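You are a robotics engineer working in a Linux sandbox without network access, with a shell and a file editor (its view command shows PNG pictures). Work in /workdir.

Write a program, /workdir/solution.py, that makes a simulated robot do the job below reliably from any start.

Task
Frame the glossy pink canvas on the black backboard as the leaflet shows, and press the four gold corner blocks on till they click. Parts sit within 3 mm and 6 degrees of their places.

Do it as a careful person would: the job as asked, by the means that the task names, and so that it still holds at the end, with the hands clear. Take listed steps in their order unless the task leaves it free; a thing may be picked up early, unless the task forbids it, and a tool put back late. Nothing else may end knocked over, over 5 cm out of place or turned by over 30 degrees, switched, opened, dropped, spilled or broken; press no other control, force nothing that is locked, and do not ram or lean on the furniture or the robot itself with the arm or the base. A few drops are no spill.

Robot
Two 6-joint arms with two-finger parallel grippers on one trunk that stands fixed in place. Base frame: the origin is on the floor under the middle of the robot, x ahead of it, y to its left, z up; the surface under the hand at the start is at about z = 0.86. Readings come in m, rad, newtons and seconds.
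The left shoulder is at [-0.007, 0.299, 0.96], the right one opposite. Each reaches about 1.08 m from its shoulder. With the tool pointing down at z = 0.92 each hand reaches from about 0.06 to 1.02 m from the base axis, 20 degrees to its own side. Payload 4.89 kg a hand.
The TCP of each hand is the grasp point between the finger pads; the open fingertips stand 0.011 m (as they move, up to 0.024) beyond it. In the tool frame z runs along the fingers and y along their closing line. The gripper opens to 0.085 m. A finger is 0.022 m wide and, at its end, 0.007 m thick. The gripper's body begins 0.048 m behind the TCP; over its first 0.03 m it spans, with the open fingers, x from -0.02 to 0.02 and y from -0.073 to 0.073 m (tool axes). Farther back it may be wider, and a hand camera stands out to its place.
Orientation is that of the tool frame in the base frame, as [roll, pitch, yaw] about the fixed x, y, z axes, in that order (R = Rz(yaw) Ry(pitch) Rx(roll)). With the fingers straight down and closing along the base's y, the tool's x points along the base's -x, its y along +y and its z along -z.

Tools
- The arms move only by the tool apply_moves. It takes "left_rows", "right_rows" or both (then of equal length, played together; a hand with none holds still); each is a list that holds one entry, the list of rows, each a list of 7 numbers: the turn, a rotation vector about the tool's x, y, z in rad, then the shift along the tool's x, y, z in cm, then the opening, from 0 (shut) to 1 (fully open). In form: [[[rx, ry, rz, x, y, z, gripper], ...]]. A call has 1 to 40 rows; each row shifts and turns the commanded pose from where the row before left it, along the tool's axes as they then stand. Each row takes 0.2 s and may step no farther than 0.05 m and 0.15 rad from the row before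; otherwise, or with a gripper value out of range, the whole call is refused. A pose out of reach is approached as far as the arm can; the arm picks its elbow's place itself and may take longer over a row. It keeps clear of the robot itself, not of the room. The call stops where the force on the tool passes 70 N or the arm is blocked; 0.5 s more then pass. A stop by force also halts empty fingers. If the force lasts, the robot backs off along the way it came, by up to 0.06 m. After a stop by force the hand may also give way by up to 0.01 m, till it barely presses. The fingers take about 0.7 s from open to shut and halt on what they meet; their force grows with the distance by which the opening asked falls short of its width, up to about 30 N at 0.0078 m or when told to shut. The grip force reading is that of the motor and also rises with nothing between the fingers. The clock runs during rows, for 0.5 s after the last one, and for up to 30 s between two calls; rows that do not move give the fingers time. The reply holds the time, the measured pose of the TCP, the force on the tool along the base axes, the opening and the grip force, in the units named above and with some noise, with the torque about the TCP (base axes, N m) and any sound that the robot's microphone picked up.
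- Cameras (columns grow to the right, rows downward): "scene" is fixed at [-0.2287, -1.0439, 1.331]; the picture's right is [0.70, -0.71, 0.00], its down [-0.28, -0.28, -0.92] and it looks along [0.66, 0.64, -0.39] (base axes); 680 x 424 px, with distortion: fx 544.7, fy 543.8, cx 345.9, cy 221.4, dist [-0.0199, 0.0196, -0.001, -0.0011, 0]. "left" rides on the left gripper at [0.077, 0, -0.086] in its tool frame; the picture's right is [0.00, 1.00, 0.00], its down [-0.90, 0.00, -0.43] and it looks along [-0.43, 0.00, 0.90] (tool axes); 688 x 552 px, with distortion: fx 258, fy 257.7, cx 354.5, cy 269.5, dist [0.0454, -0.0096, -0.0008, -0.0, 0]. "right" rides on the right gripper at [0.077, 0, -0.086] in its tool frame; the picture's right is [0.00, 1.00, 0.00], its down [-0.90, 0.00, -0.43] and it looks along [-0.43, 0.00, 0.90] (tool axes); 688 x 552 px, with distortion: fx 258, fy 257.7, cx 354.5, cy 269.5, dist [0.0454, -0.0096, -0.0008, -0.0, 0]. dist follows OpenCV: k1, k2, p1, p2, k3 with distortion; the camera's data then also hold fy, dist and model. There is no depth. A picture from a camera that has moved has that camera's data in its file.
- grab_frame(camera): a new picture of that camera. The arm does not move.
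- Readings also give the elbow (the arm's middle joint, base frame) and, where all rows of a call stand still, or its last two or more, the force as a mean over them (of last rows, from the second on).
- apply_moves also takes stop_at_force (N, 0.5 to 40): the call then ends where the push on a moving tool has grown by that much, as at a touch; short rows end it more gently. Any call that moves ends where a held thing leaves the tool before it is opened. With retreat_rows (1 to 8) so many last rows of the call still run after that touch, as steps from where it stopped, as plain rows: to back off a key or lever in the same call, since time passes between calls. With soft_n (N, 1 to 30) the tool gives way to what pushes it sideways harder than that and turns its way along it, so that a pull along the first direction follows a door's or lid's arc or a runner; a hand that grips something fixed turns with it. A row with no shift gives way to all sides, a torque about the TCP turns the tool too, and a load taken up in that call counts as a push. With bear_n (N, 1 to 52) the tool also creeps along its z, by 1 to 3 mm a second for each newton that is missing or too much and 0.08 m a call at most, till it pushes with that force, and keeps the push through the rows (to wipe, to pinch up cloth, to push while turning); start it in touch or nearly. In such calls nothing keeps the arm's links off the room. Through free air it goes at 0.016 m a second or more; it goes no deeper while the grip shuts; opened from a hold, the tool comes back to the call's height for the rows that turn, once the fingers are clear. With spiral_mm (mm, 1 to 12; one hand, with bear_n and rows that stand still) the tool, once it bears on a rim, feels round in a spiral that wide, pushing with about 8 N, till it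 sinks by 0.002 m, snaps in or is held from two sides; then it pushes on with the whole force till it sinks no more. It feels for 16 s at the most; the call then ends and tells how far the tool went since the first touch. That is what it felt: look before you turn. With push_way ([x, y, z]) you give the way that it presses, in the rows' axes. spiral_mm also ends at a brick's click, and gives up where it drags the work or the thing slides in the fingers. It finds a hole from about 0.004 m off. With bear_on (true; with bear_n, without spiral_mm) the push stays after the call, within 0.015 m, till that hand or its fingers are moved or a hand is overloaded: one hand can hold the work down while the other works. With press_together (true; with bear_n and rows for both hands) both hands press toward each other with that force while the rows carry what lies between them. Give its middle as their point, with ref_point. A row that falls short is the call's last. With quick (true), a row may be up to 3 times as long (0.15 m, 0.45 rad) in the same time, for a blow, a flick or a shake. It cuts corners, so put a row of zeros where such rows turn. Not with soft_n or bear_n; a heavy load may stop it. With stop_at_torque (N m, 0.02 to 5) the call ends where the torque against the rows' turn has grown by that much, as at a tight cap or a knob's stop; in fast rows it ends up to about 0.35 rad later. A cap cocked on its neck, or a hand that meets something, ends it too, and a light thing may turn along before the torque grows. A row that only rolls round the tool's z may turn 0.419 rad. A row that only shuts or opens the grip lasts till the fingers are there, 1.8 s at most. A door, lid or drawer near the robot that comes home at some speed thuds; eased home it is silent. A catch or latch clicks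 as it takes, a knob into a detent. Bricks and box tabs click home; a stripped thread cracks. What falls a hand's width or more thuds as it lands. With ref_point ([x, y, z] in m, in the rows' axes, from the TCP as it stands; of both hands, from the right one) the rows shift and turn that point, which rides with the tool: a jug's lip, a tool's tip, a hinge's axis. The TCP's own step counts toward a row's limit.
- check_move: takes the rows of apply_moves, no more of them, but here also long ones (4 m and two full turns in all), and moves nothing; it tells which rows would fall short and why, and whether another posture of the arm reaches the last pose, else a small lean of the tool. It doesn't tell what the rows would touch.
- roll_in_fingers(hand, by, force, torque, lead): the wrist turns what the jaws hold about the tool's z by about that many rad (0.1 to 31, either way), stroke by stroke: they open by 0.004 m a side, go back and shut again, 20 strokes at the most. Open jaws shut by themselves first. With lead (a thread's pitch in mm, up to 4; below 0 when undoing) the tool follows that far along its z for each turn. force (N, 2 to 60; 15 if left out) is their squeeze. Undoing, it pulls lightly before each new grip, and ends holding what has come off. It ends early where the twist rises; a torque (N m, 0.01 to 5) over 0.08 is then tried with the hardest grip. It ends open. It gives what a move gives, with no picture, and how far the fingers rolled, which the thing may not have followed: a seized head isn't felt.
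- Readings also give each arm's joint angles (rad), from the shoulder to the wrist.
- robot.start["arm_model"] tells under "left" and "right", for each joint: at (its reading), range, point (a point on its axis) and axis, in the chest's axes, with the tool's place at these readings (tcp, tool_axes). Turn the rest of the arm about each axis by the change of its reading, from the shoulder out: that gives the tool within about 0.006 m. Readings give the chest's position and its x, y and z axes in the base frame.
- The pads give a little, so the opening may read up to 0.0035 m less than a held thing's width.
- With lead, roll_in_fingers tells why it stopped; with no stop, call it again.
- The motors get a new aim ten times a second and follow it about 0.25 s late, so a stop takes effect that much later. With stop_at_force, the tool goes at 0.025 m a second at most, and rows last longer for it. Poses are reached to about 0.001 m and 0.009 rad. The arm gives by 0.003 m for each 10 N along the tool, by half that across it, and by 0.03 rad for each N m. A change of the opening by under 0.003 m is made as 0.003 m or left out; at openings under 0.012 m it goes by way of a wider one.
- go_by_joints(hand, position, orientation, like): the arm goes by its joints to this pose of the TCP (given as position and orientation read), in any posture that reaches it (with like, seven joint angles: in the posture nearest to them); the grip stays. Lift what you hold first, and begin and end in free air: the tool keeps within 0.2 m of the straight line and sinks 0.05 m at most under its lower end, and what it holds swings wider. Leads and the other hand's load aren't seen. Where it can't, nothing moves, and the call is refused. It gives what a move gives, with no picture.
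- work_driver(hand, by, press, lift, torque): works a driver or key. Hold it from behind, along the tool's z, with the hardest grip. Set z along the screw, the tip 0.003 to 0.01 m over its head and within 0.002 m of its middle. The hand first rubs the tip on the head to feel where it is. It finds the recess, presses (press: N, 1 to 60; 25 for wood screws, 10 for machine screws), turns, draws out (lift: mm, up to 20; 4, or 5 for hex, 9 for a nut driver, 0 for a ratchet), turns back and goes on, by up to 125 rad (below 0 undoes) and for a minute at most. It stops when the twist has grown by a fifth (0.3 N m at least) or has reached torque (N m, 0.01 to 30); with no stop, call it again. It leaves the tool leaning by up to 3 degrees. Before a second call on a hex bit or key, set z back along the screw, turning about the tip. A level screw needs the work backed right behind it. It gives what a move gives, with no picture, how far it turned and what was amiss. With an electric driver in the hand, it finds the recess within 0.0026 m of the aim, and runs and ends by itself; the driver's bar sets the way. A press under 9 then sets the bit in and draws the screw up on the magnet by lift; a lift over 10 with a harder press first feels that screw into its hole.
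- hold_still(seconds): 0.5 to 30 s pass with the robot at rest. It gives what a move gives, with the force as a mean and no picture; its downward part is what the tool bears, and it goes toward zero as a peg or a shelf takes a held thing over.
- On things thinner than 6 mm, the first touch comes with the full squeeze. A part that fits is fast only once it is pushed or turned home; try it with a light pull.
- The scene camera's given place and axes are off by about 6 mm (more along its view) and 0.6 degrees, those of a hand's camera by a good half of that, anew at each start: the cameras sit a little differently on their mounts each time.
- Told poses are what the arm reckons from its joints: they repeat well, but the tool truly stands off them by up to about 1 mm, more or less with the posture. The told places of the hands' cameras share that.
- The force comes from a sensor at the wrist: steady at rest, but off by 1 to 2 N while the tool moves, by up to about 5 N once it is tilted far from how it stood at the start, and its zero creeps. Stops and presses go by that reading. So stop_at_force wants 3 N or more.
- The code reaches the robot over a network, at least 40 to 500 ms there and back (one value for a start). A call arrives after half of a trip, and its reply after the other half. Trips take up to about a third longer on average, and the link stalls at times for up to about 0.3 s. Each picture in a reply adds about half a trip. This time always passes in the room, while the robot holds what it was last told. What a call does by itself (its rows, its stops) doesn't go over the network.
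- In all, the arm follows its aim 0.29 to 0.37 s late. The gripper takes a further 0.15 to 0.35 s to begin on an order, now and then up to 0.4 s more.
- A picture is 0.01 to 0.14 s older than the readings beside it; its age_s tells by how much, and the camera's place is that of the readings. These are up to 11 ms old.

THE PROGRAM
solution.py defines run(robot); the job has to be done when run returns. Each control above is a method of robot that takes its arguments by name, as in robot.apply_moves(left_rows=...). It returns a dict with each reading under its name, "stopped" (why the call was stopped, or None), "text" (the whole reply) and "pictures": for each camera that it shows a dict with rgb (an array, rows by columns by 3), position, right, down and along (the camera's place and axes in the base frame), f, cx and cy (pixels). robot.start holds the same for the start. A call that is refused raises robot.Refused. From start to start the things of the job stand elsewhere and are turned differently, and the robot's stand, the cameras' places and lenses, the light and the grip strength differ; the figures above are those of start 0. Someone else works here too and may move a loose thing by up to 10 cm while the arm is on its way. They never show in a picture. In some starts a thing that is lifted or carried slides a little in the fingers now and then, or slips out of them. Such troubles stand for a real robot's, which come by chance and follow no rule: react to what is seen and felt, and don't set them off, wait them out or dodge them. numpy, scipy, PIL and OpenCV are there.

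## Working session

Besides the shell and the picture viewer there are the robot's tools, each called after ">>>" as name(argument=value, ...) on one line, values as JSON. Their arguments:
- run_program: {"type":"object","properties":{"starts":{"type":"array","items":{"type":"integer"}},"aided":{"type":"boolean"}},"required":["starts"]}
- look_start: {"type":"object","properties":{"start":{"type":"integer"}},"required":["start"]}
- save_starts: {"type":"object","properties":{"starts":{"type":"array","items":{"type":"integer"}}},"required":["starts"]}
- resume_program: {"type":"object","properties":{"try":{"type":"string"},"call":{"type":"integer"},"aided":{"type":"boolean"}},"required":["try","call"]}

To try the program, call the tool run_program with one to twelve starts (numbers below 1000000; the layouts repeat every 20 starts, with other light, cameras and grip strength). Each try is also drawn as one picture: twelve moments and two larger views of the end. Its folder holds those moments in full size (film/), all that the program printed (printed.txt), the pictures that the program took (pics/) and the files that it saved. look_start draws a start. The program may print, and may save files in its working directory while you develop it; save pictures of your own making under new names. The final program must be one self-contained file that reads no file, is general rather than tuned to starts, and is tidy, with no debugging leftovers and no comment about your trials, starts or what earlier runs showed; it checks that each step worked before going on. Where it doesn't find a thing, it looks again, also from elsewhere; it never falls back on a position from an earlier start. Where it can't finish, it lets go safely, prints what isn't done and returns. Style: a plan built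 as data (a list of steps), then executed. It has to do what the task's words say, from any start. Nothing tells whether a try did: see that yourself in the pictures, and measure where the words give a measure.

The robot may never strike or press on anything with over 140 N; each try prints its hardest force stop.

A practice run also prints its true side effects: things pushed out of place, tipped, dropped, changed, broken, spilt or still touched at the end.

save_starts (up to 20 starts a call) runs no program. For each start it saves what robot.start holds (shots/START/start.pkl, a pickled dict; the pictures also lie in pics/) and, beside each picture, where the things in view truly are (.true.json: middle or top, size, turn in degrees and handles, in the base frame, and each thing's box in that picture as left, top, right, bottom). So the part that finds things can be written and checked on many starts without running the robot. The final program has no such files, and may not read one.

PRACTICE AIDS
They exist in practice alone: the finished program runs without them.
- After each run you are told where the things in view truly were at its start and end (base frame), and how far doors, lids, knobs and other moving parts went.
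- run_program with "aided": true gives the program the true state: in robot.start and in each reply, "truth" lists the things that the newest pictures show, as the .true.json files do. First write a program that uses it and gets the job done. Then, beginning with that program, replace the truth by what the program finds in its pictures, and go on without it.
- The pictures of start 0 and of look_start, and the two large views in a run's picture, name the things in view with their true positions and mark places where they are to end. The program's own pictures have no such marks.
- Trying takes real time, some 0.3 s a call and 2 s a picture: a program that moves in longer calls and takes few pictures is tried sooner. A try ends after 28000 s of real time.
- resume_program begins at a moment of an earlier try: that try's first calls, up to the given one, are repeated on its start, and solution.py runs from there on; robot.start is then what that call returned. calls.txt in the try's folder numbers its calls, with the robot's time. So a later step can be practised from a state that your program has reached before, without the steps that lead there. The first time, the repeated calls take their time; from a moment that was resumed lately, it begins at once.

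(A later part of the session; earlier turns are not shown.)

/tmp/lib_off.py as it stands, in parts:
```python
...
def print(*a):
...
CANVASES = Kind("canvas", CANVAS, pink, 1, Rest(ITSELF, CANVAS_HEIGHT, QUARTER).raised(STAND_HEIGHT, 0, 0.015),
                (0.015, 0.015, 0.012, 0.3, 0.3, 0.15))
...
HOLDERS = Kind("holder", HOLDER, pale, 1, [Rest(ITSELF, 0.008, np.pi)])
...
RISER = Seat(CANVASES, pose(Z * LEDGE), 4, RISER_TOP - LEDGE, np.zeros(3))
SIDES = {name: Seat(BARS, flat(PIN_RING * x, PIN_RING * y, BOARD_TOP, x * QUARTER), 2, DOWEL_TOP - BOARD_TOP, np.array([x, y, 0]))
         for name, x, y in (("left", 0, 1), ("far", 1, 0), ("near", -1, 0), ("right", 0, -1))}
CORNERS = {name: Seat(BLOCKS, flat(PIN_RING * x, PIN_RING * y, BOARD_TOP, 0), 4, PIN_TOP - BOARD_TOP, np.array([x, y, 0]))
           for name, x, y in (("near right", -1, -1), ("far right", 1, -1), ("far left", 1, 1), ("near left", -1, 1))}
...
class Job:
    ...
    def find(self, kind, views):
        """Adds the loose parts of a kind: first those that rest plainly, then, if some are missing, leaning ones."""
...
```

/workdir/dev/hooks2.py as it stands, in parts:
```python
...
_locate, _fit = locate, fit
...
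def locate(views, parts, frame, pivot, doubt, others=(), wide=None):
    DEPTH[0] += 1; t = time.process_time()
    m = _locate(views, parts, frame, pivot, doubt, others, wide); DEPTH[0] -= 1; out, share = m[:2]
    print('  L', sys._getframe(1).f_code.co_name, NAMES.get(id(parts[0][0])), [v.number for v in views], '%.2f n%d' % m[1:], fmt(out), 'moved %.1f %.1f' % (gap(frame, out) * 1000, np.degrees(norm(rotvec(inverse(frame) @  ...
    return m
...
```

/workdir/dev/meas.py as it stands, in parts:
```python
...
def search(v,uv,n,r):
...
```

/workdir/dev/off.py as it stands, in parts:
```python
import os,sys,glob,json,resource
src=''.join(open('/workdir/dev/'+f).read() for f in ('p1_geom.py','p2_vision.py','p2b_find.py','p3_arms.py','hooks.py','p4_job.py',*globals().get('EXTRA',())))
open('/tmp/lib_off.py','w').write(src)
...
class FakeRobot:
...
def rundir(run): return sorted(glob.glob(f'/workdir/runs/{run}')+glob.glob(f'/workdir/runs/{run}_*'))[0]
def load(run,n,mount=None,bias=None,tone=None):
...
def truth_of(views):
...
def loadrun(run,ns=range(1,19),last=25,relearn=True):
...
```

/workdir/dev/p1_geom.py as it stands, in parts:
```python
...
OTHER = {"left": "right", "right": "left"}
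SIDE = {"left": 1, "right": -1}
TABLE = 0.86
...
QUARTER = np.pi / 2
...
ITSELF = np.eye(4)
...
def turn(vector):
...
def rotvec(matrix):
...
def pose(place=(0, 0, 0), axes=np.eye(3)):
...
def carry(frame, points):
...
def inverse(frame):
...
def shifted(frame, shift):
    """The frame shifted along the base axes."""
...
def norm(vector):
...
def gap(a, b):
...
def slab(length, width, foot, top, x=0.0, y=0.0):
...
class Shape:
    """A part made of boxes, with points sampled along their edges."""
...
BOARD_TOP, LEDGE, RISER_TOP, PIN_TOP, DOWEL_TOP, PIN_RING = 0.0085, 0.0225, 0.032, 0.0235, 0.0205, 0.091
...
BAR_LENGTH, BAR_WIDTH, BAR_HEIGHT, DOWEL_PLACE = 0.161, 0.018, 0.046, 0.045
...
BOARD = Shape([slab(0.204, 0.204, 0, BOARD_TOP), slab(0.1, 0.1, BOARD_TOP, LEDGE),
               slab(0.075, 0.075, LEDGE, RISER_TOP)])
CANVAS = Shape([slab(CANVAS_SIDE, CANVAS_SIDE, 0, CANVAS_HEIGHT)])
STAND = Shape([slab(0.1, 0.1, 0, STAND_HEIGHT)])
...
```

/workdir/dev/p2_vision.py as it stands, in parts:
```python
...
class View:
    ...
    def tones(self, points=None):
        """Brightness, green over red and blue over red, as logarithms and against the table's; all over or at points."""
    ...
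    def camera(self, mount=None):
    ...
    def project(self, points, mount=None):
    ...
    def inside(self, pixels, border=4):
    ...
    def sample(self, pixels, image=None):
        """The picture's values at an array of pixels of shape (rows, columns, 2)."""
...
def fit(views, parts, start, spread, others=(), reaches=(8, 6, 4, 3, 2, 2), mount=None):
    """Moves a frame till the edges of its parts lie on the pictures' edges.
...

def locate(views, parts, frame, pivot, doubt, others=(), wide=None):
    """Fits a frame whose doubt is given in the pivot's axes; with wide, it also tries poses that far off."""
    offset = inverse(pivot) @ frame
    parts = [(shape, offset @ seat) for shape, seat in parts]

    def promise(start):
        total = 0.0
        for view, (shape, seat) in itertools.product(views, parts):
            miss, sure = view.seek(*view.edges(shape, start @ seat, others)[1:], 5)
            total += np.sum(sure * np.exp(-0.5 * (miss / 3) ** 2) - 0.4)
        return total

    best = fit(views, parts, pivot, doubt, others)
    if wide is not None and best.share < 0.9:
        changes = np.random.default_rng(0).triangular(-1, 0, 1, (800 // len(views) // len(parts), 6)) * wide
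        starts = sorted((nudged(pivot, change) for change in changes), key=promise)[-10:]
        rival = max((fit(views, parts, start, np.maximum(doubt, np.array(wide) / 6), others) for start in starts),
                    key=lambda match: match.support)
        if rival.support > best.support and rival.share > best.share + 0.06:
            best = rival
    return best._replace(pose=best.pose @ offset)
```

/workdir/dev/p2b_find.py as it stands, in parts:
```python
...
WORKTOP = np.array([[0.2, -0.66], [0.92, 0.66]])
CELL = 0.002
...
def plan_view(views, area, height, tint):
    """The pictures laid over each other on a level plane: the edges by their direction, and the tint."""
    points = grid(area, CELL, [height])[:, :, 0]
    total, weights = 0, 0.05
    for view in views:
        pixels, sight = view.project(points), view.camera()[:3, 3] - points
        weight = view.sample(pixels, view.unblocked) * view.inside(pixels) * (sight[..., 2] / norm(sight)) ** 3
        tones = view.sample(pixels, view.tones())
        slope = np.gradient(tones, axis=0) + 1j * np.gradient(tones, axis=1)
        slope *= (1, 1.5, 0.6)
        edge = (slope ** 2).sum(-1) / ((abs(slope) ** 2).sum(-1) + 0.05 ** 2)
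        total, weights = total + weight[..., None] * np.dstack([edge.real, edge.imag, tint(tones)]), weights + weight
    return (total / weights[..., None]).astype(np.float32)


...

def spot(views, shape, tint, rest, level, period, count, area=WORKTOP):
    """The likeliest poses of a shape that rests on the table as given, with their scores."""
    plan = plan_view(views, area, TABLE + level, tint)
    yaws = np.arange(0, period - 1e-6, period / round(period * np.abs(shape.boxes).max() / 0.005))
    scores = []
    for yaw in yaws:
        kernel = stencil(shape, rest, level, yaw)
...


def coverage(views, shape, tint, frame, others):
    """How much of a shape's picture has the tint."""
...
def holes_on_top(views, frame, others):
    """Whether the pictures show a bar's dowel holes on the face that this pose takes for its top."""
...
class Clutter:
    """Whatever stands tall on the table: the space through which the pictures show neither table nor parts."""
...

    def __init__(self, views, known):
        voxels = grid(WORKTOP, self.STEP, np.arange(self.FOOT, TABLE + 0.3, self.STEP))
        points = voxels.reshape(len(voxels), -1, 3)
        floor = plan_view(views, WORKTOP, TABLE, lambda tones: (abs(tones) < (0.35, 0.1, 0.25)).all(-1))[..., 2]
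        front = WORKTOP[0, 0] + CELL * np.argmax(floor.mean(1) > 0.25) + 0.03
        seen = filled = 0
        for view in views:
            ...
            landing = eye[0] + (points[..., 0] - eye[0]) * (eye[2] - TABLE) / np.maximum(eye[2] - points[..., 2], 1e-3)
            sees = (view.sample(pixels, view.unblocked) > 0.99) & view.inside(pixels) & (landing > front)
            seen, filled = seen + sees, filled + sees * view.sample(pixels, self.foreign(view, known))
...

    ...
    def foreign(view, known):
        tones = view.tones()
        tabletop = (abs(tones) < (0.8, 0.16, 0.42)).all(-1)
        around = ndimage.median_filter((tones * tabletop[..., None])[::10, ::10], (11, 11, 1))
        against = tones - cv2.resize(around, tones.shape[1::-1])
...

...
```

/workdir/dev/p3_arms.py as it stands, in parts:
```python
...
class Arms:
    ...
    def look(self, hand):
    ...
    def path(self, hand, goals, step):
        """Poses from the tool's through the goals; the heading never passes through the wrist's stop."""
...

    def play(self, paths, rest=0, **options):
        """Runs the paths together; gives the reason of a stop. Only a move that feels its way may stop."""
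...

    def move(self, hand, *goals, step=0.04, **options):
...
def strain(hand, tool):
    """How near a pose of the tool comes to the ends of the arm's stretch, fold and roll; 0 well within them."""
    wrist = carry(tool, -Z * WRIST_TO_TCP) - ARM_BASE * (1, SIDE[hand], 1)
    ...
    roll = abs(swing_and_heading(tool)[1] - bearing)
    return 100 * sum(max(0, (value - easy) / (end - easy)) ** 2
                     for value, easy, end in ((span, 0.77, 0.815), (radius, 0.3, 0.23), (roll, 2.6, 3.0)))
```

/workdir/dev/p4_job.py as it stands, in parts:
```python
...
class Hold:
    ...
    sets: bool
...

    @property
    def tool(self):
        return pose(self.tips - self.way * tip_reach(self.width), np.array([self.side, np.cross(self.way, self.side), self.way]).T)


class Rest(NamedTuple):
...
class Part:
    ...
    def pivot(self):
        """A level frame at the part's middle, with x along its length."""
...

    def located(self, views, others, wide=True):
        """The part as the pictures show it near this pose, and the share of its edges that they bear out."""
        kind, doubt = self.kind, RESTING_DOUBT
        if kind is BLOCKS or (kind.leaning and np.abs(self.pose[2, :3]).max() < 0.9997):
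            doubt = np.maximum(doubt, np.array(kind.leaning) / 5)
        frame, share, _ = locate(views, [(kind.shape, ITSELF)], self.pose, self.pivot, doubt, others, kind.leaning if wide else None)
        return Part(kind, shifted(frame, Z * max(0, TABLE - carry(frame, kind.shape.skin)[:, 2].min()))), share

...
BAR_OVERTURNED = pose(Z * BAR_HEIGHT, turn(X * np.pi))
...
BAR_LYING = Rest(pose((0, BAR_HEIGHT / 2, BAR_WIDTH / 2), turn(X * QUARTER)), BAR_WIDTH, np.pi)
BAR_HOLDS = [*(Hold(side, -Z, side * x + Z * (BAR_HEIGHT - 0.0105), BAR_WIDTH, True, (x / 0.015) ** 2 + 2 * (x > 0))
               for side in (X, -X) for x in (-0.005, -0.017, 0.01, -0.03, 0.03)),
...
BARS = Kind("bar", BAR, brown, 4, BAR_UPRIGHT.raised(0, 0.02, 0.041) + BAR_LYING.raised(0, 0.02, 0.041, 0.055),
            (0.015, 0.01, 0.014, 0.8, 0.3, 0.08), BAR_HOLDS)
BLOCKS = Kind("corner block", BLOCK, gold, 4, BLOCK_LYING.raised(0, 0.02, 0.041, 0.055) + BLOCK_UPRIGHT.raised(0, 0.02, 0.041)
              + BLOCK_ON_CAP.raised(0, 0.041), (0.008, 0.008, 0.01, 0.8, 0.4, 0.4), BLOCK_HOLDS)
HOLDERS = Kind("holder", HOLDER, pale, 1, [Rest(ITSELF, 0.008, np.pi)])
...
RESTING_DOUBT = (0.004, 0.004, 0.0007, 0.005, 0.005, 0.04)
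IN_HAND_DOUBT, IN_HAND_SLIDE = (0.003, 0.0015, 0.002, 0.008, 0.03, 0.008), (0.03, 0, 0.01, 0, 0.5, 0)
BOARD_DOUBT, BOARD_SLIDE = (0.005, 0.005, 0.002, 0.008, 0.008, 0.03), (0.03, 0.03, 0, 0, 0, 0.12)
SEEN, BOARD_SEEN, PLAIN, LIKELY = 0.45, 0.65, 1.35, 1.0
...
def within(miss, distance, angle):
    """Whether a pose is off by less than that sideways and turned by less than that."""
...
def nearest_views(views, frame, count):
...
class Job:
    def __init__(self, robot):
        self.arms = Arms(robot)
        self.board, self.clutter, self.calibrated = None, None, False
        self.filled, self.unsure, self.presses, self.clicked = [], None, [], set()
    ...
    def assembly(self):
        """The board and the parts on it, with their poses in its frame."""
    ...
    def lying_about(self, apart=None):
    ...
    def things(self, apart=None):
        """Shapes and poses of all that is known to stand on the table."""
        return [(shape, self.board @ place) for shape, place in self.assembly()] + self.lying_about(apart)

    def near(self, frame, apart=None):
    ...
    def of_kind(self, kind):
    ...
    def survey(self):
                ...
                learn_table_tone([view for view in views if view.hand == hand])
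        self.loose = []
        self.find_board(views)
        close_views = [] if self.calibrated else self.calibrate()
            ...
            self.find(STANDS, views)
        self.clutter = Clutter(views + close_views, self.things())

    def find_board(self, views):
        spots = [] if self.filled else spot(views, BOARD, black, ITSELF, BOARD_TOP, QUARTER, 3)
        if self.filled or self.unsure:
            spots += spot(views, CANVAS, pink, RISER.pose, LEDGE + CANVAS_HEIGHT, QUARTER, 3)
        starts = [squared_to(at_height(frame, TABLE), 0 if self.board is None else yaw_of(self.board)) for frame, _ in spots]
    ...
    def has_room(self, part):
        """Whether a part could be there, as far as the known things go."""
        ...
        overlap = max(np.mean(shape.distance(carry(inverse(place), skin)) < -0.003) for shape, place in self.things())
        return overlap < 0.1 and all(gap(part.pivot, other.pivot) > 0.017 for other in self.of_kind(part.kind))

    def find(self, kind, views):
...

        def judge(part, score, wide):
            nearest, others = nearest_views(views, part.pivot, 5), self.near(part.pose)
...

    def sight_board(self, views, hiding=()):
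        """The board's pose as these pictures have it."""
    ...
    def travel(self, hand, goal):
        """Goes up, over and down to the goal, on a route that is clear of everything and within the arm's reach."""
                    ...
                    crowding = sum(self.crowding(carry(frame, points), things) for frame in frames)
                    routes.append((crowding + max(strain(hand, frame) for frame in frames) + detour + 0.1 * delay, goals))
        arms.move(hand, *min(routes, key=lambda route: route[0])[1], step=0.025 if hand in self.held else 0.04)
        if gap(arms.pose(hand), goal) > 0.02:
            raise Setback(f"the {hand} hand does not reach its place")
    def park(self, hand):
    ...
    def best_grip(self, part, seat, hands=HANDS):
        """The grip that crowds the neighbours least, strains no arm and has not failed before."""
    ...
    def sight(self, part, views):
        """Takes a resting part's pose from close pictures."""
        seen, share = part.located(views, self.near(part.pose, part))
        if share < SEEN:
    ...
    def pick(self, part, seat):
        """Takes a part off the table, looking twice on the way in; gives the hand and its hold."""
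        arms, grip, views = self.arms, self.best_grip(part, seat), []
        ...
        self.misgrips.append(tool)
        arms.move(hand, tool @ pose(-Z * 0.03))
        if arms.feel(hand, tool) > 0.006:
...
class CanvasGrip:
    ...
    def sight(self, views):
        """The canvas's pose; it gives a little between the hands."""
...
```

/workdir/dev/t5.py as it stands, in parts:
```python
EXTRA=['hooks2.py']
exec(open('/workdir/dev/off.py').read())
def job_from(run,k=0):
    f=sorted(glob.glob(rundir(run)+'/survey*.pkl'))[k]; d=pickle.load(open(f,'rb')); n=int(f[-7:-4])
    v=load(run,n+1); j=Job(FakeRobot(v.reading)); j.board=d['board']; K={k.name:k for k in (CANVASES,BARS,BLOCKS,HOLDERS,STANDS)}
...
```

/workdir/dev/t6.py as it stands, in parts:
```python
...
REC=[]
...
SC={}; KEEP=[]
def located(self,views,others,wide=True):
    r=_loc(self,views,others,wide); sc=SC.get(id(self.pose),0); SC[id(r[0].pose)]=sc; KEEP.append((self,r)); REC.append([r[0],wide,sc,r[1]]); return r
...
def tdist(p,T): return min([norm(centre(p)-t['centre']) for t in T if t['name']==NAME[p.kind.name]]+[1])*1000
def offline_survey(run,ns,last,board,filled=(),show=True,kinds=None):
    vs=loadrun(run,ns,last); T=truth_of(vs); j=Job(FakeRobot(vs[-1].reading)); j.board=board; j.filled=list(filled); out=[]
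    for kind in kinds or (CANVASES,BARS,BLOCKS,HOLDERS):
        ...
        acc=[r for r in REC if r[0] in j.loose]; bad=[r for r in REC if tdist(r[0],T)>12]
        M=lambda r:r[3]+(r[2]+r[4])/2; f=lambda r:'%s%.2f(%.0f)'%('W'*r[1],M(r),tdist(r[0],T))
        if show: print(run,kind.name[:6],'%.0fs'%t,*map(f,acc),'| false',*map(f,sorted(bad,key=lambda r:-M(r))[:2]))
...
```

```bash
cd /workdir/dev; for r in 015_start5 012_start7 014_start8 015_start10 015_start16 015_start12 014_start2; do echo $r; d=$(ls -d /workdir/runs/$r* | head -1); grep -E "L regard (frame bar|corner)" $d/log.txt | sed -E 's/.*regard (frame |corner )?([a-z]+).*moved ([0-9.]+) ([0-9.]+).*/\2:\3\/\4/' | sed 's/block:/k/; s/bar://' | tr '\n' ' '; echo; done
```

```text
015_start5
4.3/3.4 1.2/0.5 0.8/1.1 0.6/0.3 1.5/1.5 7.6/5.7 0.8/0.1 0.5/0.6 0.4/0.1 0.5/0.2 0.4/0.3 5.0/1.4 0.8/0.2 0.6/0.8 0.3/0.1 0.5/0.5 1.0/0.2 0.9/0.9 0.6/0.4 0.5/0.4 0.8/0.2 0.4/0.0 k0.8/0.5 k1.2/0.6 k0.4/0.3 k1.4/0.1 k0.5/0.2 k0.2/0.1 k0.4/0.3 k0.6/0.3 k2.2/13.4 k0.9/6.6 k0.4/0.2 k0.8/0.2 k0.6/0.5 k0.3/0.1 k0.3/0.2 k0.8/0.4 k0.5/0.2 k2.2/1.6 k0.9/0.2 k0.9/0.5 k3.0/0.6 k0.8/0.3 k0.3/0.2 k1.2/0.5 k1.2/0.6 k0.8/0.5 k1.6/0.1 k0.4/0.1 k0.7/0.2 k0.2/0.1 
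012_start7
1.0/0.2 0.3/0.3 0.7/0.3 0.8/0.1 0.5/0.4 1.1/1.0 1.1/0.2 1.6/1.0 0.8/0.1 0.5/0.2 0.6/0.3 1.1/0.0 0.8/0.3 0.3/0.1 0.3/0.3 0.4/0.1 0.5/0.1 0.6/0.2 0.2/0.1 0.4/0.3 k5.2/7.6 k2.5/0.9 k1.2/1.2 k2.7/0.4 k0.8/0.1 k0.4/0.1 k0.3/0.1 k0.3/0.2 k1.0/0.0 k1.3/1.2 k3.5/1.3 k0.8/0.9 k2.0/2.0 k0.3/0.1 k0.3/0.1 k1.1/1.7 k2.7/2.9 k4.6/2.3 k0.8/0.9 k2.5/2.4 k0.9/0.3 k0.3/0.2 k0.3/0.2 k1.6/1.7 k1.9/0.5 k1.0/0.7 k0.7/2.9 k2.0/2.9 k0.9/0.1 k2.6/0.9 k0.1/0.1 k1.2/0.1 k1.3/0.1 k2.0/0.1 k8.0/3.9 k9.1/4.0 k0.2/0.1 k1.9/0.1 k1.4/0.1 k1.2/0.1 k0.6/0.2 
014_start8
1.4/0.4 0.7/0.1 2.0/1.6 0.9/0.3 0.5/0.1 1.1/0.4 4.0/0.5 1.7/1.2 0.4/0.2 1.3/0.8 1.7/0.6 0.8/0.3 0.5/0.1 0.4/0.3 1.8/0.2 1.5/0.2 1.0/0.3 0.5/0.2 2.5/1.4 k0.6/1.8 k0.6/1.2 k1.0/0.7 k0.9/0.5 k3.3/0.3 k0.3/0.1 k0.7/0.0 k0.9/0.6 k1.2/0.3 k0.3/0.6 k2.5/0.6 k0.9/0.3 k0.9/0.3 k0.3/0.1 k0.9/1.3 k2.6/1.0 k0.6/0.4 k7.1/2.3 k0.4/0.2 k0.5/0.2 k1.0/0.1 k2.6/0.3 k1.7/0.4 k0.7/0.5 k1.3/0.9 k0.6/0.1 k0.8/0.1 k0.7/0.1 
015_start10
4.9/3.5 1.2/0.1 1.7/1.3 0.3/0.2 0.4/0.1 6.1/4.6 2.0/0.3 0.4/0.6 0.6/0.1 0.7/0.0 1.0/0.2 4.7/0.9 0.3/0.3 0.7/0.2 1.9/1.2 4.1/1.4 1.2/0.1 0.6/0.4 6.0/1.5 0.5/0.6 1.6/1.0 k1.2/1.1 k1.5/0.7 k0.2/1.6 k1.1/0.4 k0.5/0.3 k1.1/0.1 k0.6/0.2 k1.2/0.1 k0.5/1.1 k1.6/0.5 k2.0/0.0 k1.1/0.1 k1.2/2.0 k0.3/0.1 k0.6/0.1 k1.2/1.2 k1.2/0.2 k0.7/0.6 k1.8/1.1 k0.6/0.1 k0.4/0.0 k0.6/0.1 k0.9/0.5 k1.7/0.8 k1.2/0.6 k2.1/0.2 k0.8/0.1 k0.3/0.1 k0.6/0.1 
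015_start16
0.6/0.3 1.2/0.7 1.0/0.3 0.4/0.2 0.5/0.3 3.9/2.1 1.3/0.2 2.3/0.4 0.3/0.1 0.2/0.2 0.6/0.3 1.4/0.6 0.5/0.5 0.3/0.1 0.5/0.4 7.0/1.2 3.3/2.6 0.5/0.4 2.3/1.3 1.3/1.4 0.5/0.1 0.5/0.6 k0.8/1.1 k0.3/0.5 k0.9/0.3 k1.1/0.5 k0.5/0.3 k0.6/0.1 k0.5/0.1 k1.0/2.0 k1.9/1.0 k1.4/0.7 k1.7/0.7 k1.2/0.2 k0.6/0.2 k0.3/0.2 k2.3/0.2 k0.3/0.2 k2.7/1.7 k1.1/1.2 k1.2/0.4 k0.3/0.2 k0.6/0.1 k0.7/0.1 k1.3/1.2 k2.7/0.5 k1.9/1.2 k0.9/0.1 k0.4/0.1 k0.7/0.3 k0.8/0.1 
015_start12
7.9/5.4 0.4/0.1 0.2/0.1 0.7/0.2 0.4/0.1 6.6/4.6 0.8/0.1 0.9/0.7 1.0/0.4 0.7/0.8 7.4/5.1 0.6/0.1 0.1/0.1 0.4/0.1 0.3/0.2 0.7/0.6 0.5/0.4 0.6/0.3 0.4/0.1 0.5/0.8 k0.9/0.9 k2.0/1.1 k0.1/0.3 k1.6/0.5 k0.3/0.2 k0.7/0.0 k0.6/0.2 k1.2/2.5 k1.9/0.2 k0.7/1.0 k1.8/0.6 k0.5/0.2 k0.6/0.4 k1.5/0.5 k1.5/0.3 k4.0/2.1 k0.5/0.4 k1.8/0.9 k0.3/0.3 k0.5/0.5 k0.9/0.3 k0.5/0.4 k0.4/1.9 k1.1/0.7 k1.0/0.1 k0.6/0.2 k0.4/0.1 k0.4/0.1 
014_start2
0.7/0.2 0.4/0.3 0.6/0.3 0.5/0.2 2.5/2.0 0.4/0.4 1.6/0.3 3.1/3.3 0.3/0.3 1.7/0.4 1.4/0.9 0.8/0.3 1.0/0.1 0.4/0.1 0.4/0.1 0.9/0.4 0.8/0.3 0.4/0.2 0.7/0.2 1.0/0.5 k1.1/0.3 k3.3/1.5 k0.6/0.8 k2.1/0.5 k0.3/0.2 k0.7/0.2 k0.4/0.1 k1.3/2.4 k2.2/0.1 k0.9/0.7 k3.0/0.7 k1.7/1.7 k0.6/0.2 k1.5/2.0 k1.0/0.5 k2.1/0.2 k0.5/0.3 k1.9/0.3 k0.5/0.3 k0.3/0.1 k0.4/0.2 k1.1/0.5 k1.2/0.3 k1.2/0.8 k0.5/0.4 k0.3/0.2 k0.7/0.2 k0.2/0.1 
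```

```bash
cd /workdir; grep -l "check_move(" runs/*/solution.py | head; grep -rn "check_move(" dev/*.py | head -5; for f in $(grep -l "check_move(" runs/*/solution.py | head -3); do head -c 900 $(dirname $f)/printed.txt; echo; done
```

```text
runs/013_start0/solution.py
dev/e9.py:12:        try: r = robot.check_move(**{hand + '_rows': [arms.rows(hand, poses)]}); t = r['text']
every row is in reach
every row is in reach
every row is in reach
```

```bash
cd /workdir; cat dev/e9.py; ls runs/013_start0 | head; python - <<'EOF'
import pickle,glob,collections,re
for f in glob.glob('/workdir/runs/013_start0/*.pkl'):
    d=pickle.load(open(f,'rb')); c=collections.Counter(re.sub(r'[0-9.]+','#',x[-1])[:260] for x in d)
    for k,v in c.most_common(8): print(v,repr(k))
EOF
```

```text
def run(robot):
    import pickle
    arms = Arms(robot); rng = np.random.default_rng(1); out = []
    arms.move_both({h: pose((0.36, s * 0.42, 1.18), pointing(0)) for h, s in SIDE.items()})
    for i in range(700):
        hand = HANDS[i % 2]
        if i < 350: p = (rng.uniform(.2, .45), SIDE[hand] * rng.uniform(0.05, .65), rng.uniform(.88, 1.15))
        else: p = (rng.uniform(.3, .9), SIDE[hand] * rng.uniform(-.35, .6), rng.uniform(.88, 1.2))
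        goal = pose(p, pointing(rng.uniform(-3, 3), rng.uniform(-.8, .8), rng.uniform(-.5, .5)))
        poses = arms.path(hand, [goal], 0.04)
        poses = poses[:-1:3] + poses[-1:]
        try: r = robot.check_move(**{hand + '_rows': [arms.rows(hand, poses)]}); t = r['text']
        except robot.Refused as e: t = 'REF ' + str(e)
        out.append((hand, goal, len(poses) - 1, t))
        if i < 3: print(t)
    pickle.dump(out, open('probe.pkl', 'wb'))
calls.txt
film
film.png
pics
printed.txt
probe.pkl
solution.py
537 'every row is in reach'
13 'left hand would fall short: row #, # (row #: joint # at its end (# is at the shoulder); short by # m and # rad; no clear posture reaches the last pose from here)'
9 'right hand would fall short: row #, # (row #: joint # at its end (# is at the shoulder); short by # m and # rad; another posture of the arm reaches the last pose)'
8 'left hand would fall short: row # (row #: joint # at its end (# is at the shoulder); short by # m and # rad; another posture of the arm reaches the last pose)'
8 'right hand would fall short: row #, #, # (row #: joint # at its end (# is at the shoulder); short by # m and # rad; no clear posture reaches the last pose from here)'
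8 'right hand would fall short: row #, # (row #: joint # at its end (# is at the shoulder); short by # m and # rad; no clear posture reaches the last pose from here)'
7 'left hand would fall short: row #, # (row #: joint # at its end (# is at the shoulder); short by # m and # rad; another posture of the arm reaches the last pose)'
7 'right hand would fall short: row # (row #: joint # at its end (# is at the shoulder); short by # m and # rad; no clear posture reaches the last pose from here; it does with the tool turned by [#, -#, #] rad about the base axes)'
```

```bash
cd /workdir; python - <<'EOF'
import pickle,glob,collections,re,numpy as np
d=pickle.load(open('/workdir/runs/013_start0/probe.pkl','rb'))
c=collections.Counter(re.search(r'\(row \d+: ([^;(]*)',x[-1]).group(1) if 'short' in x[-1] else x[-1][:30] for x in d); print(c)
for h,g,n,t in d:
    if 'meet' in t: print(h,(g[:3,3]*1000).round(),g[:3,2].round(1),n,t[:110])
print(sorted(round(g[1,3]*(1 if h=='left' else -1),2) for h,g,n,t in d if 'every' in t)[:30])
EOF
```

```text
Counter({'every row is in reach': 537, 'joint 3 at its end ': 67, 'joint 6 at its end ': 46, "the arm would meet the robot's body": 45, 'the arm would meet the other arm': 5})
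left [ 210.  367. 1004.] [-0.  -0.4 -0.9] 8 left hand would fall short: row 6, 7, 8 (row 6: the arm would meet the robot's body; short by 0.009 m and 0.10
right [ 254. -434. 1097.] [ 0.5 -0.2 -0.8] 8 right hand would fall short: row 6, 7, 8 (row 6: the arm would meet the robot's body; short by 0.012 m and 0.2
right [ 295. -352.  885.] [ 0.7 -0.2 -0.7] 3 right hand would fall short: row 2, 3 (row 2: the arm would meet the robot's body; short by 0.008 m and 0.017 
left [387. 316. 937.] [ 0.6 -0.3 -0.7] 8 left hand would fall short: row 7, 8 (row 7: the arm would meet the robot's body; short by 0.017 m and 0.175 r
left [230. 266. 905.] [-0.2 -0.4 -0.9] 3 left hand would fall short: row 3 (row 3: the arm would meet the robot's body; short by 0.021 m and 0.052 rad;
right [ 254. -299. 1005.] [ 0.5  0.1 -0.8] 7 right hand would fall short: row 6, 7 (row 6: the arm would meet the robot's body; short by 0.014 m and 0.14 r
right [ 233. -282.  972.] [ 0.4  0.2 -0.9] 7 right hand would fall short: row 6, 7 (row 6: the arm would meet the robot's body; short by 0.039 m and 0.314 
right [ 268. -396. 1097.] [ 0.3  0.4 -0.9] 5 right hand would fall short: row 4, 5 (row 4: the arm would meet the robot's body; short by 0.014 m and 0.175 
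left [253. 517. 955.] [ 0.1  0.2 -1. ] 7 left hand would fall short: row 7 (row 7: the arm would meet the robot's body; short by 0.032 m and 0.297 rad;
left [249. 336. 984.] [-0.  -0.5 -0.8] 3 left hand would fall short: row 3 (row 3: the arm would meet the robot's body; short by 0.039 m and 0.157 rad;
right [ 242. -599.  922.] [ 0.1 -0.3 -0.9] 5 right hand would fall short: row 4, 5 (row 4: the arm would meet the robot's body; short by 0.024 m and 0.122 
left [221. 238. 949.] [ 0.4 -0.2 -0.9] 5 left hand would fall short: row 4, 5 (row 4: the arm would meet the robot's body; short by 0.038 m and 0.192 r
left [303. 462. 969.] [ 0.5 -0.1 -0.9] 3 left hand would fall short: row 2, 3 (row 2: the arm would meet the robot's body; short by 0.041 m and 0.14 ra
right [ 282. -617. 1141.] [ 0.6 -0.4 -0.7] 9 right hand would fall short: row 5, 6, 7, 8, 9 (row 5: the arm would meet the robot's body; short by 0.009 m a
right [ 309. -573.  984.] [ 0.6 -0.2 -0.7] 3 right hand would fall short: row 2, 3 (row 2: the arm would meet the robot's body; short by 0.075 m and 0.209 
right [ 255. -410. 1023.] [ 0.2  0.3 -0.9] 2 right hand would fall short: row 2 (row 2: the arm would meet the robot's body; short by 0.044 m and 0.105 rad
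left [254. 348. 906.] [ 0.4  0.5 -0.8] 3 left hand would fall short: row 3 (row 3: the arm would meet the robot's body; short by 0.015 m and 0.035 rad;
right [ 279. -482.  890.] [ 0.7 -0.1 -0.7] 9 right hand would fall short: row 5, 6, 7, 8, 9 (row 5: the arm would meet the robot's body; short by 0.028 m a
left [ 315.  463. 1113.] [ 0.4  0.  -0.9] 3 left hand would fall short: row 3 (row 3: the arm would meet the robot's body; short by 0.012 m and 0.105 rad;
right [ 313. -605.  899.] [ 0.1 -0.7 -0.7] 6 right hand would fall short: row 6 (row 6: the arm would meet the robot's body; short by 0.035 m and 0.227 rad
left [237. 634. 952.] [-0.1  0.7 -0.7] 7 left hand would fall short: row 7 (row 7: the arm would meet the robot's body; short by 0.03 m and 0.209 rad; 
left [227. 491. 972.] [ 0.6 -0.1 -0.8] 9 left hand would fall short: row 4, 5, 6, 7, 8, 9 (row 4: the arm would meet the robot's body; short by 0.014 m
right [ 210. -511.  945.] [ 0.5  0.2 -0.9] 4 right hand would fall short: row 2, 3, 4 (row 2: the arm would meet the robot's body; short by 0.046 m and 0.1
left [203. 434. 943.] [ 0.5 -0.  -0.9] 8 left hand would fall short: row 4, 5, 6, 7, 8 (row 4: the arm would meet the robot's body; short by 0.006 m an
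right [ 314. -411.  907.] [ 0.3 -0.6 -0.7] 4 right hand would fall short: row 4 (row 4: the arm would meet the robot's body; short by 0.023 m and 0.122 rad
right [ 320. -603.  948.] [ 0.4 -0.7 -0.7] 5 right hand would fall short: row 5 (row 5: the arm would meet the robot's body; short by 0.048 m and 0.279 rad
left [281. 414. 948.] [ 0.5 -0.1 -0.9] 3 left hand would fall short: row 2, 3 (row 2: the arm would meet the robot's body; short by 0.038 m and 0.087 r
left [258. 592. 956.] [ 0.4  0.1 -0.9] 9 left hand would fall short: row 6, 7, 8, 9 (row 6: the arm would meet the robot's body; short by 0.03 m and 0.
right [ 284. -341.  934.] [ 0.5 -0.5 -0.7] 5 right hand would fall short: row 5 (row 5: the arm would meet the robot's body; short by 0.016 m and 0.087 rad
right [ 204. -433.  967.] [ 0.   0.5 -0.9] 5 right hand would fall short: row 4, 5 (row 4: the arm would meet the robot's body; short by 0.018 m and 0.105 
right [ 280. -327.  975.] [ 0.5  0.4 -0.8] 5 right hand would fall short: row 4, 5 (row 4: the arm would meet the robot's body; short by 0.055 m and 0.349 
right [ 257. -332.  973.] [-0.1  0.6 -0.8] 7 right hand would fall short: row 6, 7 (row 6: the arm would meet the robot's body; short by 0.031 m and 0.297 
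left [ 217.  410. 1002.] [ 0.  -0.7 -0.7] 4 left hand would fall short: row 3, 4 (row 3: the arm would meet the robot's body; short by 0.005 m and 0.035 r
right [214. -68. 909.] [ 0.   0.7 -0.7] 5 right hand would fall short: row 5 (row 5: the arm would meet the robot's body; short by 0.013 m and 0.052 rad
right [ 252. -356.  966.] [-0.   0.2 -1. ] 3 right hand would fall short: row 3 (row 3: the arm would meet the robot's body; short by 0.025 m and 0.087 rad
left [213. 168. 898.] [ 0.5 -0.5 -0.7] 4 left hand would fall short: row 3, 4 (row 3: the arm would meet the robot's body; short by 0.077 m and 0.157 r
right [ 233. -302.  961.] [ 0.4  0.4 -0.8] 5 right hand would fall short: row 4, 5 (row 4: the arm would meet the robot's body; short by 0.062 m and 0.349 
left [ 210.  539. 1022.] [ 0.4 -0.3 -0.9] 8 left hand would fall short: row 6, 7, 8 (row 6: the arm would meet the robot's body; short by 0.011 m and 0.10
right [ 210. -451. 1058.] [ 0.1  0.3 -1. ] 3 right hand would fall short: row 3 (row 3: the arm would meet the robot's body; short by 0.049 m and 0.279 rad
right [ 289. -311.  959.] [ 0.3  0.5 -0.8] 4 right hand would fall short: row 4 (row 4: the arm would meet the robot's body; short by 0.04 m and 0.227 rad;
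right [ 221. -402.  893.] [ 0.1  0.4 -0.9] 3 right hand would fall short: row 2, 3 (row 2: the arm would meet the robot's body; short by 0.024 m and 0.035 
left [308. 516. 989.] [ 0.6  0.2 -0.8] 7 left hand would fall short: row 5, 6, 7 (row 5: the arm would meet the robot's body; short by 0.034 m and 0.36
right [ 233. -365. 1038.] [ 0.2  0.3 -0.9] 2 right hand would fall short: row 2 (row 2: the arm would meet the robot's body; short by 0.048 m and 0.14 rad;
left [288. 330. 951.] [ 0.1 -0.6 -0.8] 4 left hand would fall short: row 4 (row 4: the arm would meet the robot's body; short by 0.025 m and 0.105 rad;
left [263. 488. 941.] [ 0.2  0.4 -0.9] 6 left hand would fall short: row 6 (row 6: the arm would meet the robot's body; short by 0.006 m and 0.052 rad;
left [ 385. -324. 1192.] [ 0.6  0.2 -0.8] 9 left hand would fall short: row 8, 9 (row 8: the arm would meet the other arm; short by 0.072 m and 0.279 rad;
left [ 364. -340. 1020.] [-0.1 -0.  -1. ] 7 left hand would fall short: row 7 (row 7: the arm would meet the other arm; short by 0.024 m and 0.017 rad; no
right [ 432.  302. 1030.] [ 0.2 -0.4 -0.9] 7 right hand would fall short: row 6, 7 (row 6: the arm would meet the other arm; short by 0.048 m and 0.087 rad
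right [ 357.  329. 1127.] [ 0.5 -0.3 -0.8] 7 right hand would fall short: row 7 (row 7: the arm would meet the other arm; short by 0.094 m and 0.297 rad; n
left [ 394. -339. 1071.] [ 0.2  0.4 -0.9] 7 left hand would fall short: row 6, 7 (row 6: the arm would meet the other arm; short by 0.035 m and 0.035 rad;
[np.float64(-0.34), np.float64(-0.33), np.float64(-0.33), np.float64(-0.33), np.float64(-0.32), np.float64(-0.31), np.float64(-0.3), np.float64(-0.28), np.float64(-0.27), np.float64(-0.27), np.float64(-0.27), np.float64(-0.26), np.float64(-0.26), np.float64(-0.25), np.float64(-0.24), np.float64(-0.24), np.float64(-0.24), np.float64(-0.23), np.float64(-0.23), np.float64(-0.21), np.float64(-0.21), np.float64(-0.2), np.float64(-0.2), np.float64(-0.19), np.float64(-0.18), np.float64(-0.18), np.float64(-0.17), np.float64(-0.17), np.float64(-0.17), np.float64(-0.16)]
```

```bash
cd /workdir/dev; cp p2_vision.py old_p2_v4.py; cp p4_job.py old_p4_v4.py; python - <<'EOF'
s=open('p2_vision.py').read()
a=s.index("def locate(views")
s=s[:a]+'''def edge_field(tones, faint):
    """The edges of a picture of tones, as complex numbers at twice the angle of their normals; 1 long when strong."""
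    slope = (np.gradient(tones, axis=0) + 1j * np.gradient(tones, axis=1)) * np.float32((1, 1.5, 0.6))
    edge = (slope ** 2).sum(-1) / ((abs(slope) ** 2).sum(-1) + faint ** 2)
    return np.dstack([edge.real, edge.imag]).astype(np.float32)


def search(views, parts, pivot, wide, tint=None):
    """The likeliest poses within wide of the pivot: many guesses, of which the best climb on by edges and tint."""
    random = np.random.default_rng(0)
    points, along, faces = map(np.concatenate, zip(*[(carry(seat, shape.points), shape.along @ seat[:3, :3].T,
                                                      shape.faces @ seat[:3, :3].T) for shape, seat in parts]))
    chosen = np.linspace(0, len(points) - 1, 90).astype(int)
    points, along, faces = points[chosen], along[chosen], faces[chosen]
    fields = [cv2.GaussianBlur(np.dstack([edge_field(view.tones(), 0.03), tint(view.tones()) if tint else 0 * view.unblocked,
                                          view.unblocked]), (0, 0), 1.5) for view in views]

    def placed(changes):
        return carry(pivot, changes[:, :3]), pivot[:3, :3] @ Rotation.from_euler("xyz", changes[:, 3:]).as_matrix()

    def worth(changes):
        places, axes = placed(changes)
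        world, heading = places[:, None] + points @ axes.transpose(0, 2, 1), along @ axes.transpose(0, 2, 1)
        total = -300 * np.maximum(TABLE - 0.002 - world[..., 2].min(1), 0)
        for view, field in zip(views, fields):
            eyes = np.einsum("nji,nj->ni", axes, view.camera()[:3, 3] - places)
            facing = (np.einsum("pkj,nj->npk", faces, eyes) > np.einsum("pkj,pj->pk", faces, points)).any(2)
            pixels = view.project(world)
            run = (view.project(world + 1e-3 * heading) - pixels) @ (1j, 1)
            seen = view.sample(pixels, field)
            response = -((seen[..., :2] @ (1, -1j)) * (run / np.maximum(abs(run), 1e-6)) ** 2).real
            middle = pixels.mean(1, keepdims=True)
            tinted = view.sample(middle + 0.8 * (pixels - middle), field)[..., 2]
            total += ((facing * (response - 0.1) + 0.4 * tinted) * seen[..., 3] * view.inside(pixels)).mean(1) / len(views)
        return total

    guesses = random.uniform(-1, 1, (3000, 6)) * wide
    guesses = guesses[np.argsort(worth(guesses))[-40:]]
    for spread in (0.2, 0.14, 0.1, 0.07, 0.05, 0.03):
        broods = guesses[:, None] + random.normal(0, spread, (30, 6)) * wide * (np.arange(30) > 0)[:, None]
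        guesses = broods[np.arange(len(broods)), worth(broods.reshape(-1, 6)).reshape(len(broods), -1).argmax(1)]
    return [pose(*pair) for pair in zip(*placed(guesses[np.argsort(worth(guesses))[-8:]]))]


def locate(views, parts, frame, pivot, doubt, others=(), wide=None, tint=None, enough=0.9):
    """Fits a frame whose doubt is given in the pivot's axes; short of enough share, it also tries poses within wide."""
    offset = inverse(pivot) @ frame
    parts = [(shape, offset @ seat) for shape, seat in parts]
    best = fit(views, parts, pivot, doubt, others)
    if wide is not None and best.share < enough:
        rivals = [fit(views, parts, start, np.maximum(doubt, np.array(wide) / 10), others, reaches=(5, 4, 3, 2, 2))
                  for start in search(views, parts, pivot, wide, tint)]
        best = max([best] + [rival for rival in rivals if rival.share > best.share + 0.06
                             and min(carry(rival.pose @ seat, shape.points)[:, 2].min() for shape, seat in parts) > TABLE - 0.004],
                   key=lambda match: match.support)
    return best._replace(pose=best.pose @ offset)
'''
open('p2_vision.py','w').write(s)

s=open('p2b_find.py').read()
a=s.index("        slope = np.gradient(tones, axis=0) + 1j"); b=s.index("    return (total / weights")
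s=s[:a]+"        total, weights = total + weight[..., None] * np.dstack([edge_field(tones, 0.05), tint(tones)]), weights + weight\n"+s[b:]
s=s.replace("def spot(views, shape, tint, rest, level, period, count, area=WORKTOP):",'''def tabletop(views):
    """The worktop's area, from the table's front edge on."""
    bare = plan_view(views, WORKTOP, TABLE, lambda tones: (abs(tones) < (0.35, 0.1, 0.25)).all(-1))[..., 2]
    return WORKTOP + [[CELL * np.argmax(bare.mean(1) > 0.25) + 0.01, 0], [0, 0]]


def spot(views, area, shape, tint, rest, level, period, count):''')
s=s.replace("def __init__(self, views, known):","def __init__(self, views, area, known):")
a=s.index("        floor = plan_view"); b=s.index("        seen = filled = 0")
s=s[:a]+s[b:]
s=s.replace("(landing > front)","(landing > area[0, 0] + 0.02)").replace("tabletop = (abs","tablelike = (abs").replace("tones * tabletop[","tones * tablelike[")
open('p2b_find.py','w').write(s)

s=open('p1_geom.py').read()
s=s.replace("CANVAS = Shape(",'''PEGS = Shape([slab(0.006, 0.006, BOARD_TOP, top, *(turn(Z * k * QUARTER) @ (PIN_RING, y, 0))[:2]) for k in range(4)
              for y, top in ((-DOWEL_PLACE, DOWEL_TOP), (DOWEL_PLACE, DOWEL_TOP), (PIN_RING, PIN_TOP))], 1.0)
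CANVAS = Shape(''',1)
open('p1_geom.py','w').write(s)

s=open('p3_arms.py').read()
s=s.replace('''    def play(self''','''    def reaches(self, hand, goals):
        """Whether the arm can follow the path through the goals."""
        poses = self.path(hand, goals, 0.03)
        rows = self.rows(hand, poses[:-1:len(poses) // 30 + 1] + poses[-1:])
        try:
            return "fall short" not in self.robot.check_move(**{hand + "_rows": [rows]})["text"]
        except self.robot.Refused:
            return False

    def play(self''',1)
s=s.replace("ends of the arm's stretch, fold and roll; 0 well within them.","other arm and to the ends of stretch, fold and roll; 0 well within.")
s=s.replace('''    return 100 * sum(max(0, (value - easy) / (end - easy)) ** 2
                     for value, easy, end in ((span, 0.77, 0.815), (radius, 0.3, 0.23), (roll, 2.6, 3.0)))''','''    ranges = (span, 0.77, 0.815), (radius, 0.3, 0.23), (roll, 2.6, 3.0), (SIDE[hand] * tool[1, 3], -0.25, -0.33)
    return 100 * sum(max(0, (value - easy) / (end - easy)) ** 2 for value, easy, end in ranges)''')
open('p3_arms.py','w').write(s)

s=open('p4_job.py').read()
s=s.replace("def located(self, views, others, wide=True):","def located(self, views, others, enough):")
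s=s.replace("""self.pose, self.pivot, doubt, others, kind.leaning if wide else None)""","""self.pose, self.pivot, doubt, others,
                                 kind.leaning, kind.tint, enough)""")
s=s.replace("doubt = np.maximum(doubt, np.array(kind.leaning) / 5)","doubt = LEANING_DOUBT")
s=s.replace("IN_HAND_DOUBT, IN_HAND_SLIDE =","LEANING_DOUBT = (0.004, 0.004, 0.002, 0.16, 0.06, 0.06)\nIN_HAND_DOUBT, IN_HAND_SLIDE =",1)
s=s.replace("(0.015, 0.01, 0.014, 0.8, 0.3, 0.08)","(0.02, 0.028, 0.018, QUARTER, 0.3, 0.08)").replace("(0.008, 0.008, 0.01, 0.8, 0.4, 0.4)","(0.01, 0.008, 0.012, 0.8, 0.4, 0.3)")
s=s.replace("self.board, self.clutter, self.calibrated = None, None, False","self.area, self.board, self.clutter, self.calibrated = None, None, None, False")
s=s.replace("        return [(shape, self.board @ place) for shape, place in self.assembly()] + self.lying_about(apart)","        return [(shape, self.board @ place) for shape, place in [*self.assembly(), (PEGS, ITSELF)]] + self.lying_about(apart)")
s=s.replace("        self.loose = []\n        self.find_board","        self.area, self.loose = tabletop(views), []\n        self.find_board")
s=s.replace("Clutter(views + close_views, self.things())","Clutter(views + close_views, self.area, self.things())")
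s=s.replace("spot(views, BOARD,","spot(views, self.area, BOARD,").replace("spot(views, CANVAS,","spot(views, self.area, CANVAS,")
s=s.replace("        return overlap < 0.1 and all(gap(part.pivot, other.pivot) > 0.017 for other in self.of_kind(part.kind))","        alone = all(gap(part.pivot, other.pivot) > 0.017 for other in self.of_kind(part.kind))\n        return overlap < 0.1 and alone and part.pivot[0, 3] > self.area[0, 0]")
a=s.index("        def judge(part, score, wide):"); b=s.index("    def sight_board(self")
s=s[:a]+'''        def judge(part, score, enough):
            nearest, others = nearest_views(views, part.pivot, 5), self.near(part.pose)
            part, share = part.located(nearest, others, enough)
            merit = share + (score + coverage(nearest, kind.shape, kind.tint, part.pose, others)) / 2
            return merit - 0.2 * sum(gap(part.pose, miss) < 0.01 for miss in self.missightings), part, score

        def complete(least):
            found.sort(key=lambda item: -item[0])
            for merit, part, score in found:
                if merit > least and len(self.of_kind(kind)) < wanted and self.has_room(part):
                    part = judge(part, score, 0.7)[1]
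                    if kind is BARS and holes_on_top(views, part.pose, self.near(part.pose)):
                        part.pose = part.pose @ BAR_OVERTURNED
                    self.loose += [part] * self.has_room(part)
            return len(self.of_kind(kind)) == wanted

        for rest in kind.rests:
            if complete(PLAIN):
                return
            spots = spot(views, self.area, kind.shape, kind.tint, *rest, 2 * kind.count + 2)
            found += [judge(Part(kind, frame), score, 0) for frame, score in spots if score > 0.3 and self.has_room(Part(kind, frame))]
        if not complete(PLAIN):
            found += [judge(part, score, 0.7) for _, part, score in [item for item in found if self.has_room(item[1])][:8]]
            complete(LIKELY)

'''+s[b:]
s=s.replace("seen, share = part.located(views, self.near(part.pose, part))","seen, share = part.located(views, self.near(part.pose, part), 0.85 if part.leans else 0.6)")
s=s.replace("        if kind is BLOCKS or (kind.leaning and np.abs(self.pose[2, :3]).max() < 0.9997):\n            doubt = LEANING_DOUBT\n","")
s=s.replace("kind, doubt = self.kind, RESTING_DOUBT","kind, doubt = self.kind, LEANING_DOUBT if self.leans else RESTING_DOUBT")
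s=s.replace("    def located(self",'''    @property
    def leans(self):
        return self.kind is BLOCKS or np.abs(self.pose[2, :3]).max() < 0.9997

    def located(self''',1)
s=s.replace('''                    routes.append((crowding + max(strain(hand, frame) for frame in frames) + detour + 0.1 * delay, goals))
        arms.move(hand, *min(routes, key=lambda route: route[0])[1], step=0.025 if hand in self.held else 0.04)
        if gap(arms.pose(hand), goal) > 0.02:''','''                    cost = crowding + max(strain(hand, frame) for frame in frames) + detour + 0.1 * delay
                    if all(cost < other for other, _ in routes) and arms.reaches(hand, goals):
                        routes.append((cost, goals))
        if routes:
            arms.move(hand, *routes[-1][1], step=0.025 if hand in self.held else 0.04)
        if gap(arms.pose(hand), goal) > 0.02:''')
a=s.index('        """Takes a part off the table, looking twice'); b=s.index("        arms.move(hand, tool @ pose(-Z * 0.03))")
s=s[:a]+'''        """Takes a part off the table, looking on the way in till its place is sure; gives the hand and its hold."""
        arms, grip, views = self.arms, self.best_grip(part, seat), []
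        hand = grip.hand
        self.park(OTHER[hand])
        self.misgrips.append(grip.tool)
        for distance in (0.09, 0.04, 0.06, 0.04):
            self.misgrips.pop()
            grip, before = self.best_grip(part, seat, [hand]), part.pose
            self.misgrips.append(grip.tool)
            arms.grip[hand] = grip.hold.width + grip.spare
            self.travel(hand, grip.tool @ pose(-Z * distance))
            views.append(arms.look(hand))
            self.sight(part, views)
            shift = carry(part.pose, grip.hold.tips) - carry(before, grip.hold.tips)
            if len(views) > 1 and norm(shift) < 0.003 and norm(rotvec(inverse(before) @ part.pose)) < 0.12:
                break
        tool = shifted(grip.tool, shift)
'''+s[b:]
s=s.replace("Z * (BAR_HEIGHT - 0.0105)","Z * (BAR_HEIGHT - 0.0125)")
open('p4_job.py','w').write(s)

s=open('hooks2.py').read()
s=s.replace("def locate(views, parts, frame, pivot, doubt, others=(), wide=None):","def locate(views, parts, frame, *a):").replace("_locate(views, parts, frame, pivot, doubt, others, wide)","_locate(views, parts, frame, *a)")
open('hooks2.py','w').write(s)
s=open('t6.py').read()
s=s.replace("def located(self,views,others,wide=True):","def located(self,views,others,wide):").replace("'W'*r[1]","'W'*(r[1]>0)").replace("j.board=board;","j.board=board; j.area=tabletop(vs);")
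open('t6.py','w').write(s)
EOF
grep -n "survey t\|look" /workdir/runs/015_start15/log.txt | grep -A1 survey | head -20;  ls /workdir/runs/015_start15/survey* /workdir/runs/015_start5/survey*
```

```text
4:>> survey t5 call 2
6:   look 1 left call 4
--
273:>> survey t249 call 128
275:   look 51 left call 130
--
365:>> survey t324 call 170
367:   look 73 left call 172
--
463:>> survey t415 call 215
465:   look 96 left call 217
--
549:>> survey t487 call 251
551:   look 116 left call 253
--
630:>> survey t559 call 287
632:   look 136 left call 289
/workdir/runs/015_start15/survey024.pkl
/workdir/runs/015_start15/survey068.pkl
/workdir/runs/015_start15/survey093.pkl
/workdir/runs/015_start15/survey113.pkl
/workdir/runs/015_start15/survey133.pkl
/workdir/runs/015_start15/survey153.pkl
/workdir/runs/015_start5/survey024.pkl
/workdir/runs/015_start5/survey054.pkl
/workdir/runs/015_start5/survey103.pkl
/workdir/runs/015_start5/survey123.pkl
```

```bash
cd /workdir/dev; cat > t7.py <<'EOF'
exec(open('/workdir/dev/t6.py').read())
def surveys(run):
    L=open(rundir(run)+'/log.txt').read().split('\n'); firsts=[]
    for i,l in enumerate(L):
        if l.startswith('>> survey'): firsts.append(int(next(x for x in L[i:] if x.startswith('   look')).split()[1]))
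    lasts=sorted(int(f[-7:-4]) for f in glob.glob(rundir(run)+'/survey*.pkl'))
    return [(max(f for f in firsts if f<=l),l) for l in lasts]
def resurvey(run,k,kinds=None,show=True):
    a,b=surveys(run)[k]; d=pickle.load(open(rundir(run)+'/survey%03d.pkl'%b,'rb'))
    vs=loadrun(run,range(a,(a+18) if k==0 else b+1),25,relearn=(k==0)); T=truth_of(vs[::-1]); j=Job(FakeRobot(vs[-1].reading)); j.board=d['board']; j.area=tabletop(vs)
    for seat in (RISER,*SIDES.values(),*CORNERS.values()):
        if tdist(Part(seat.kind,j.board@seat.pose),T)<4: j.filled.append(seat)
    for kind in kinds or (CANVASES,BARS,BLOCKS,HOLDERS):
        REC.clear(); t=time.time(); j.find(kind,vs); t=time.time()-t
        acc=[r for r in REC if r[0] in j.loose]; bad=[r for r in REC if tdist(r[0],T)>12]
        M=lambda r:r[3]+(r[2]+r[4])/2; f=lambda r:'%.2f s%.2f t%.0f(%.0f)'%(M(r),r[3],np.degrees(np.arccos(np.clip(r[0].pose[2,2],-1,1))),tdist(r[0],T))
        if show and REC: print(run,k,'front %.0f'%(j.area[0,0]*1000),kind.name[:6],'%.0fs'%t,*map(f,acc),'| false',*map(f,sorted(bad,key=lambda r:-M(r))[:2]),sep='  ')
    return j,vs,T
EOF
cat > /tmp/b.py <<'EOF'
exec(open('/workdir/dev/t7.py').read())
for run,ks in (('015_start15',(2,3,4,5)),('015_start5',(2,3)),('015_start14',(0,))):
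    for k in ks:
        j,vs,T=resurvey(run,k,kinds=[BARS] if k else [CANVASES,BARS,BLOCKS]); print('    T',[t['tilt'] for t in T if t['name']=='frame bar' and t.get('tilt')],mem())
EOF
python -u /tmp/b.py
```

```text
Traceback (most recent call last):
  File "/tmp/b.py", line 4, in <module>
    j,vs,T=resurvey(run,k,kinds=[BARS] if k else [CANVASES,BARS,BLOCKS]); print('    T',[t['tilt'] for t in T if t['name']=='frame bar' and t.get('tilt')],mem())
           ~~~~~~~~^^^^^^^^^^^^^^^^^^^^^^^^^^^^^^^^^^^^^^^^^^^^^^^^^^^^^
  File "<string>", line 14, in resurvey
  File "/tmp/lib_off.py", line 1024, in find
    if complete(PLAIN):
       ~~~~~~~~^^^^^^^
  File "/tmp/lib_off.py", line 1020, in complete
    self.loose += [part] * self.has_room(part)
                  ~~~~~~~^~~~~~~~~~~~~~~~~~~~~
TypeError: can't multiply sequence by non-int of type 'numpy.bool'
```

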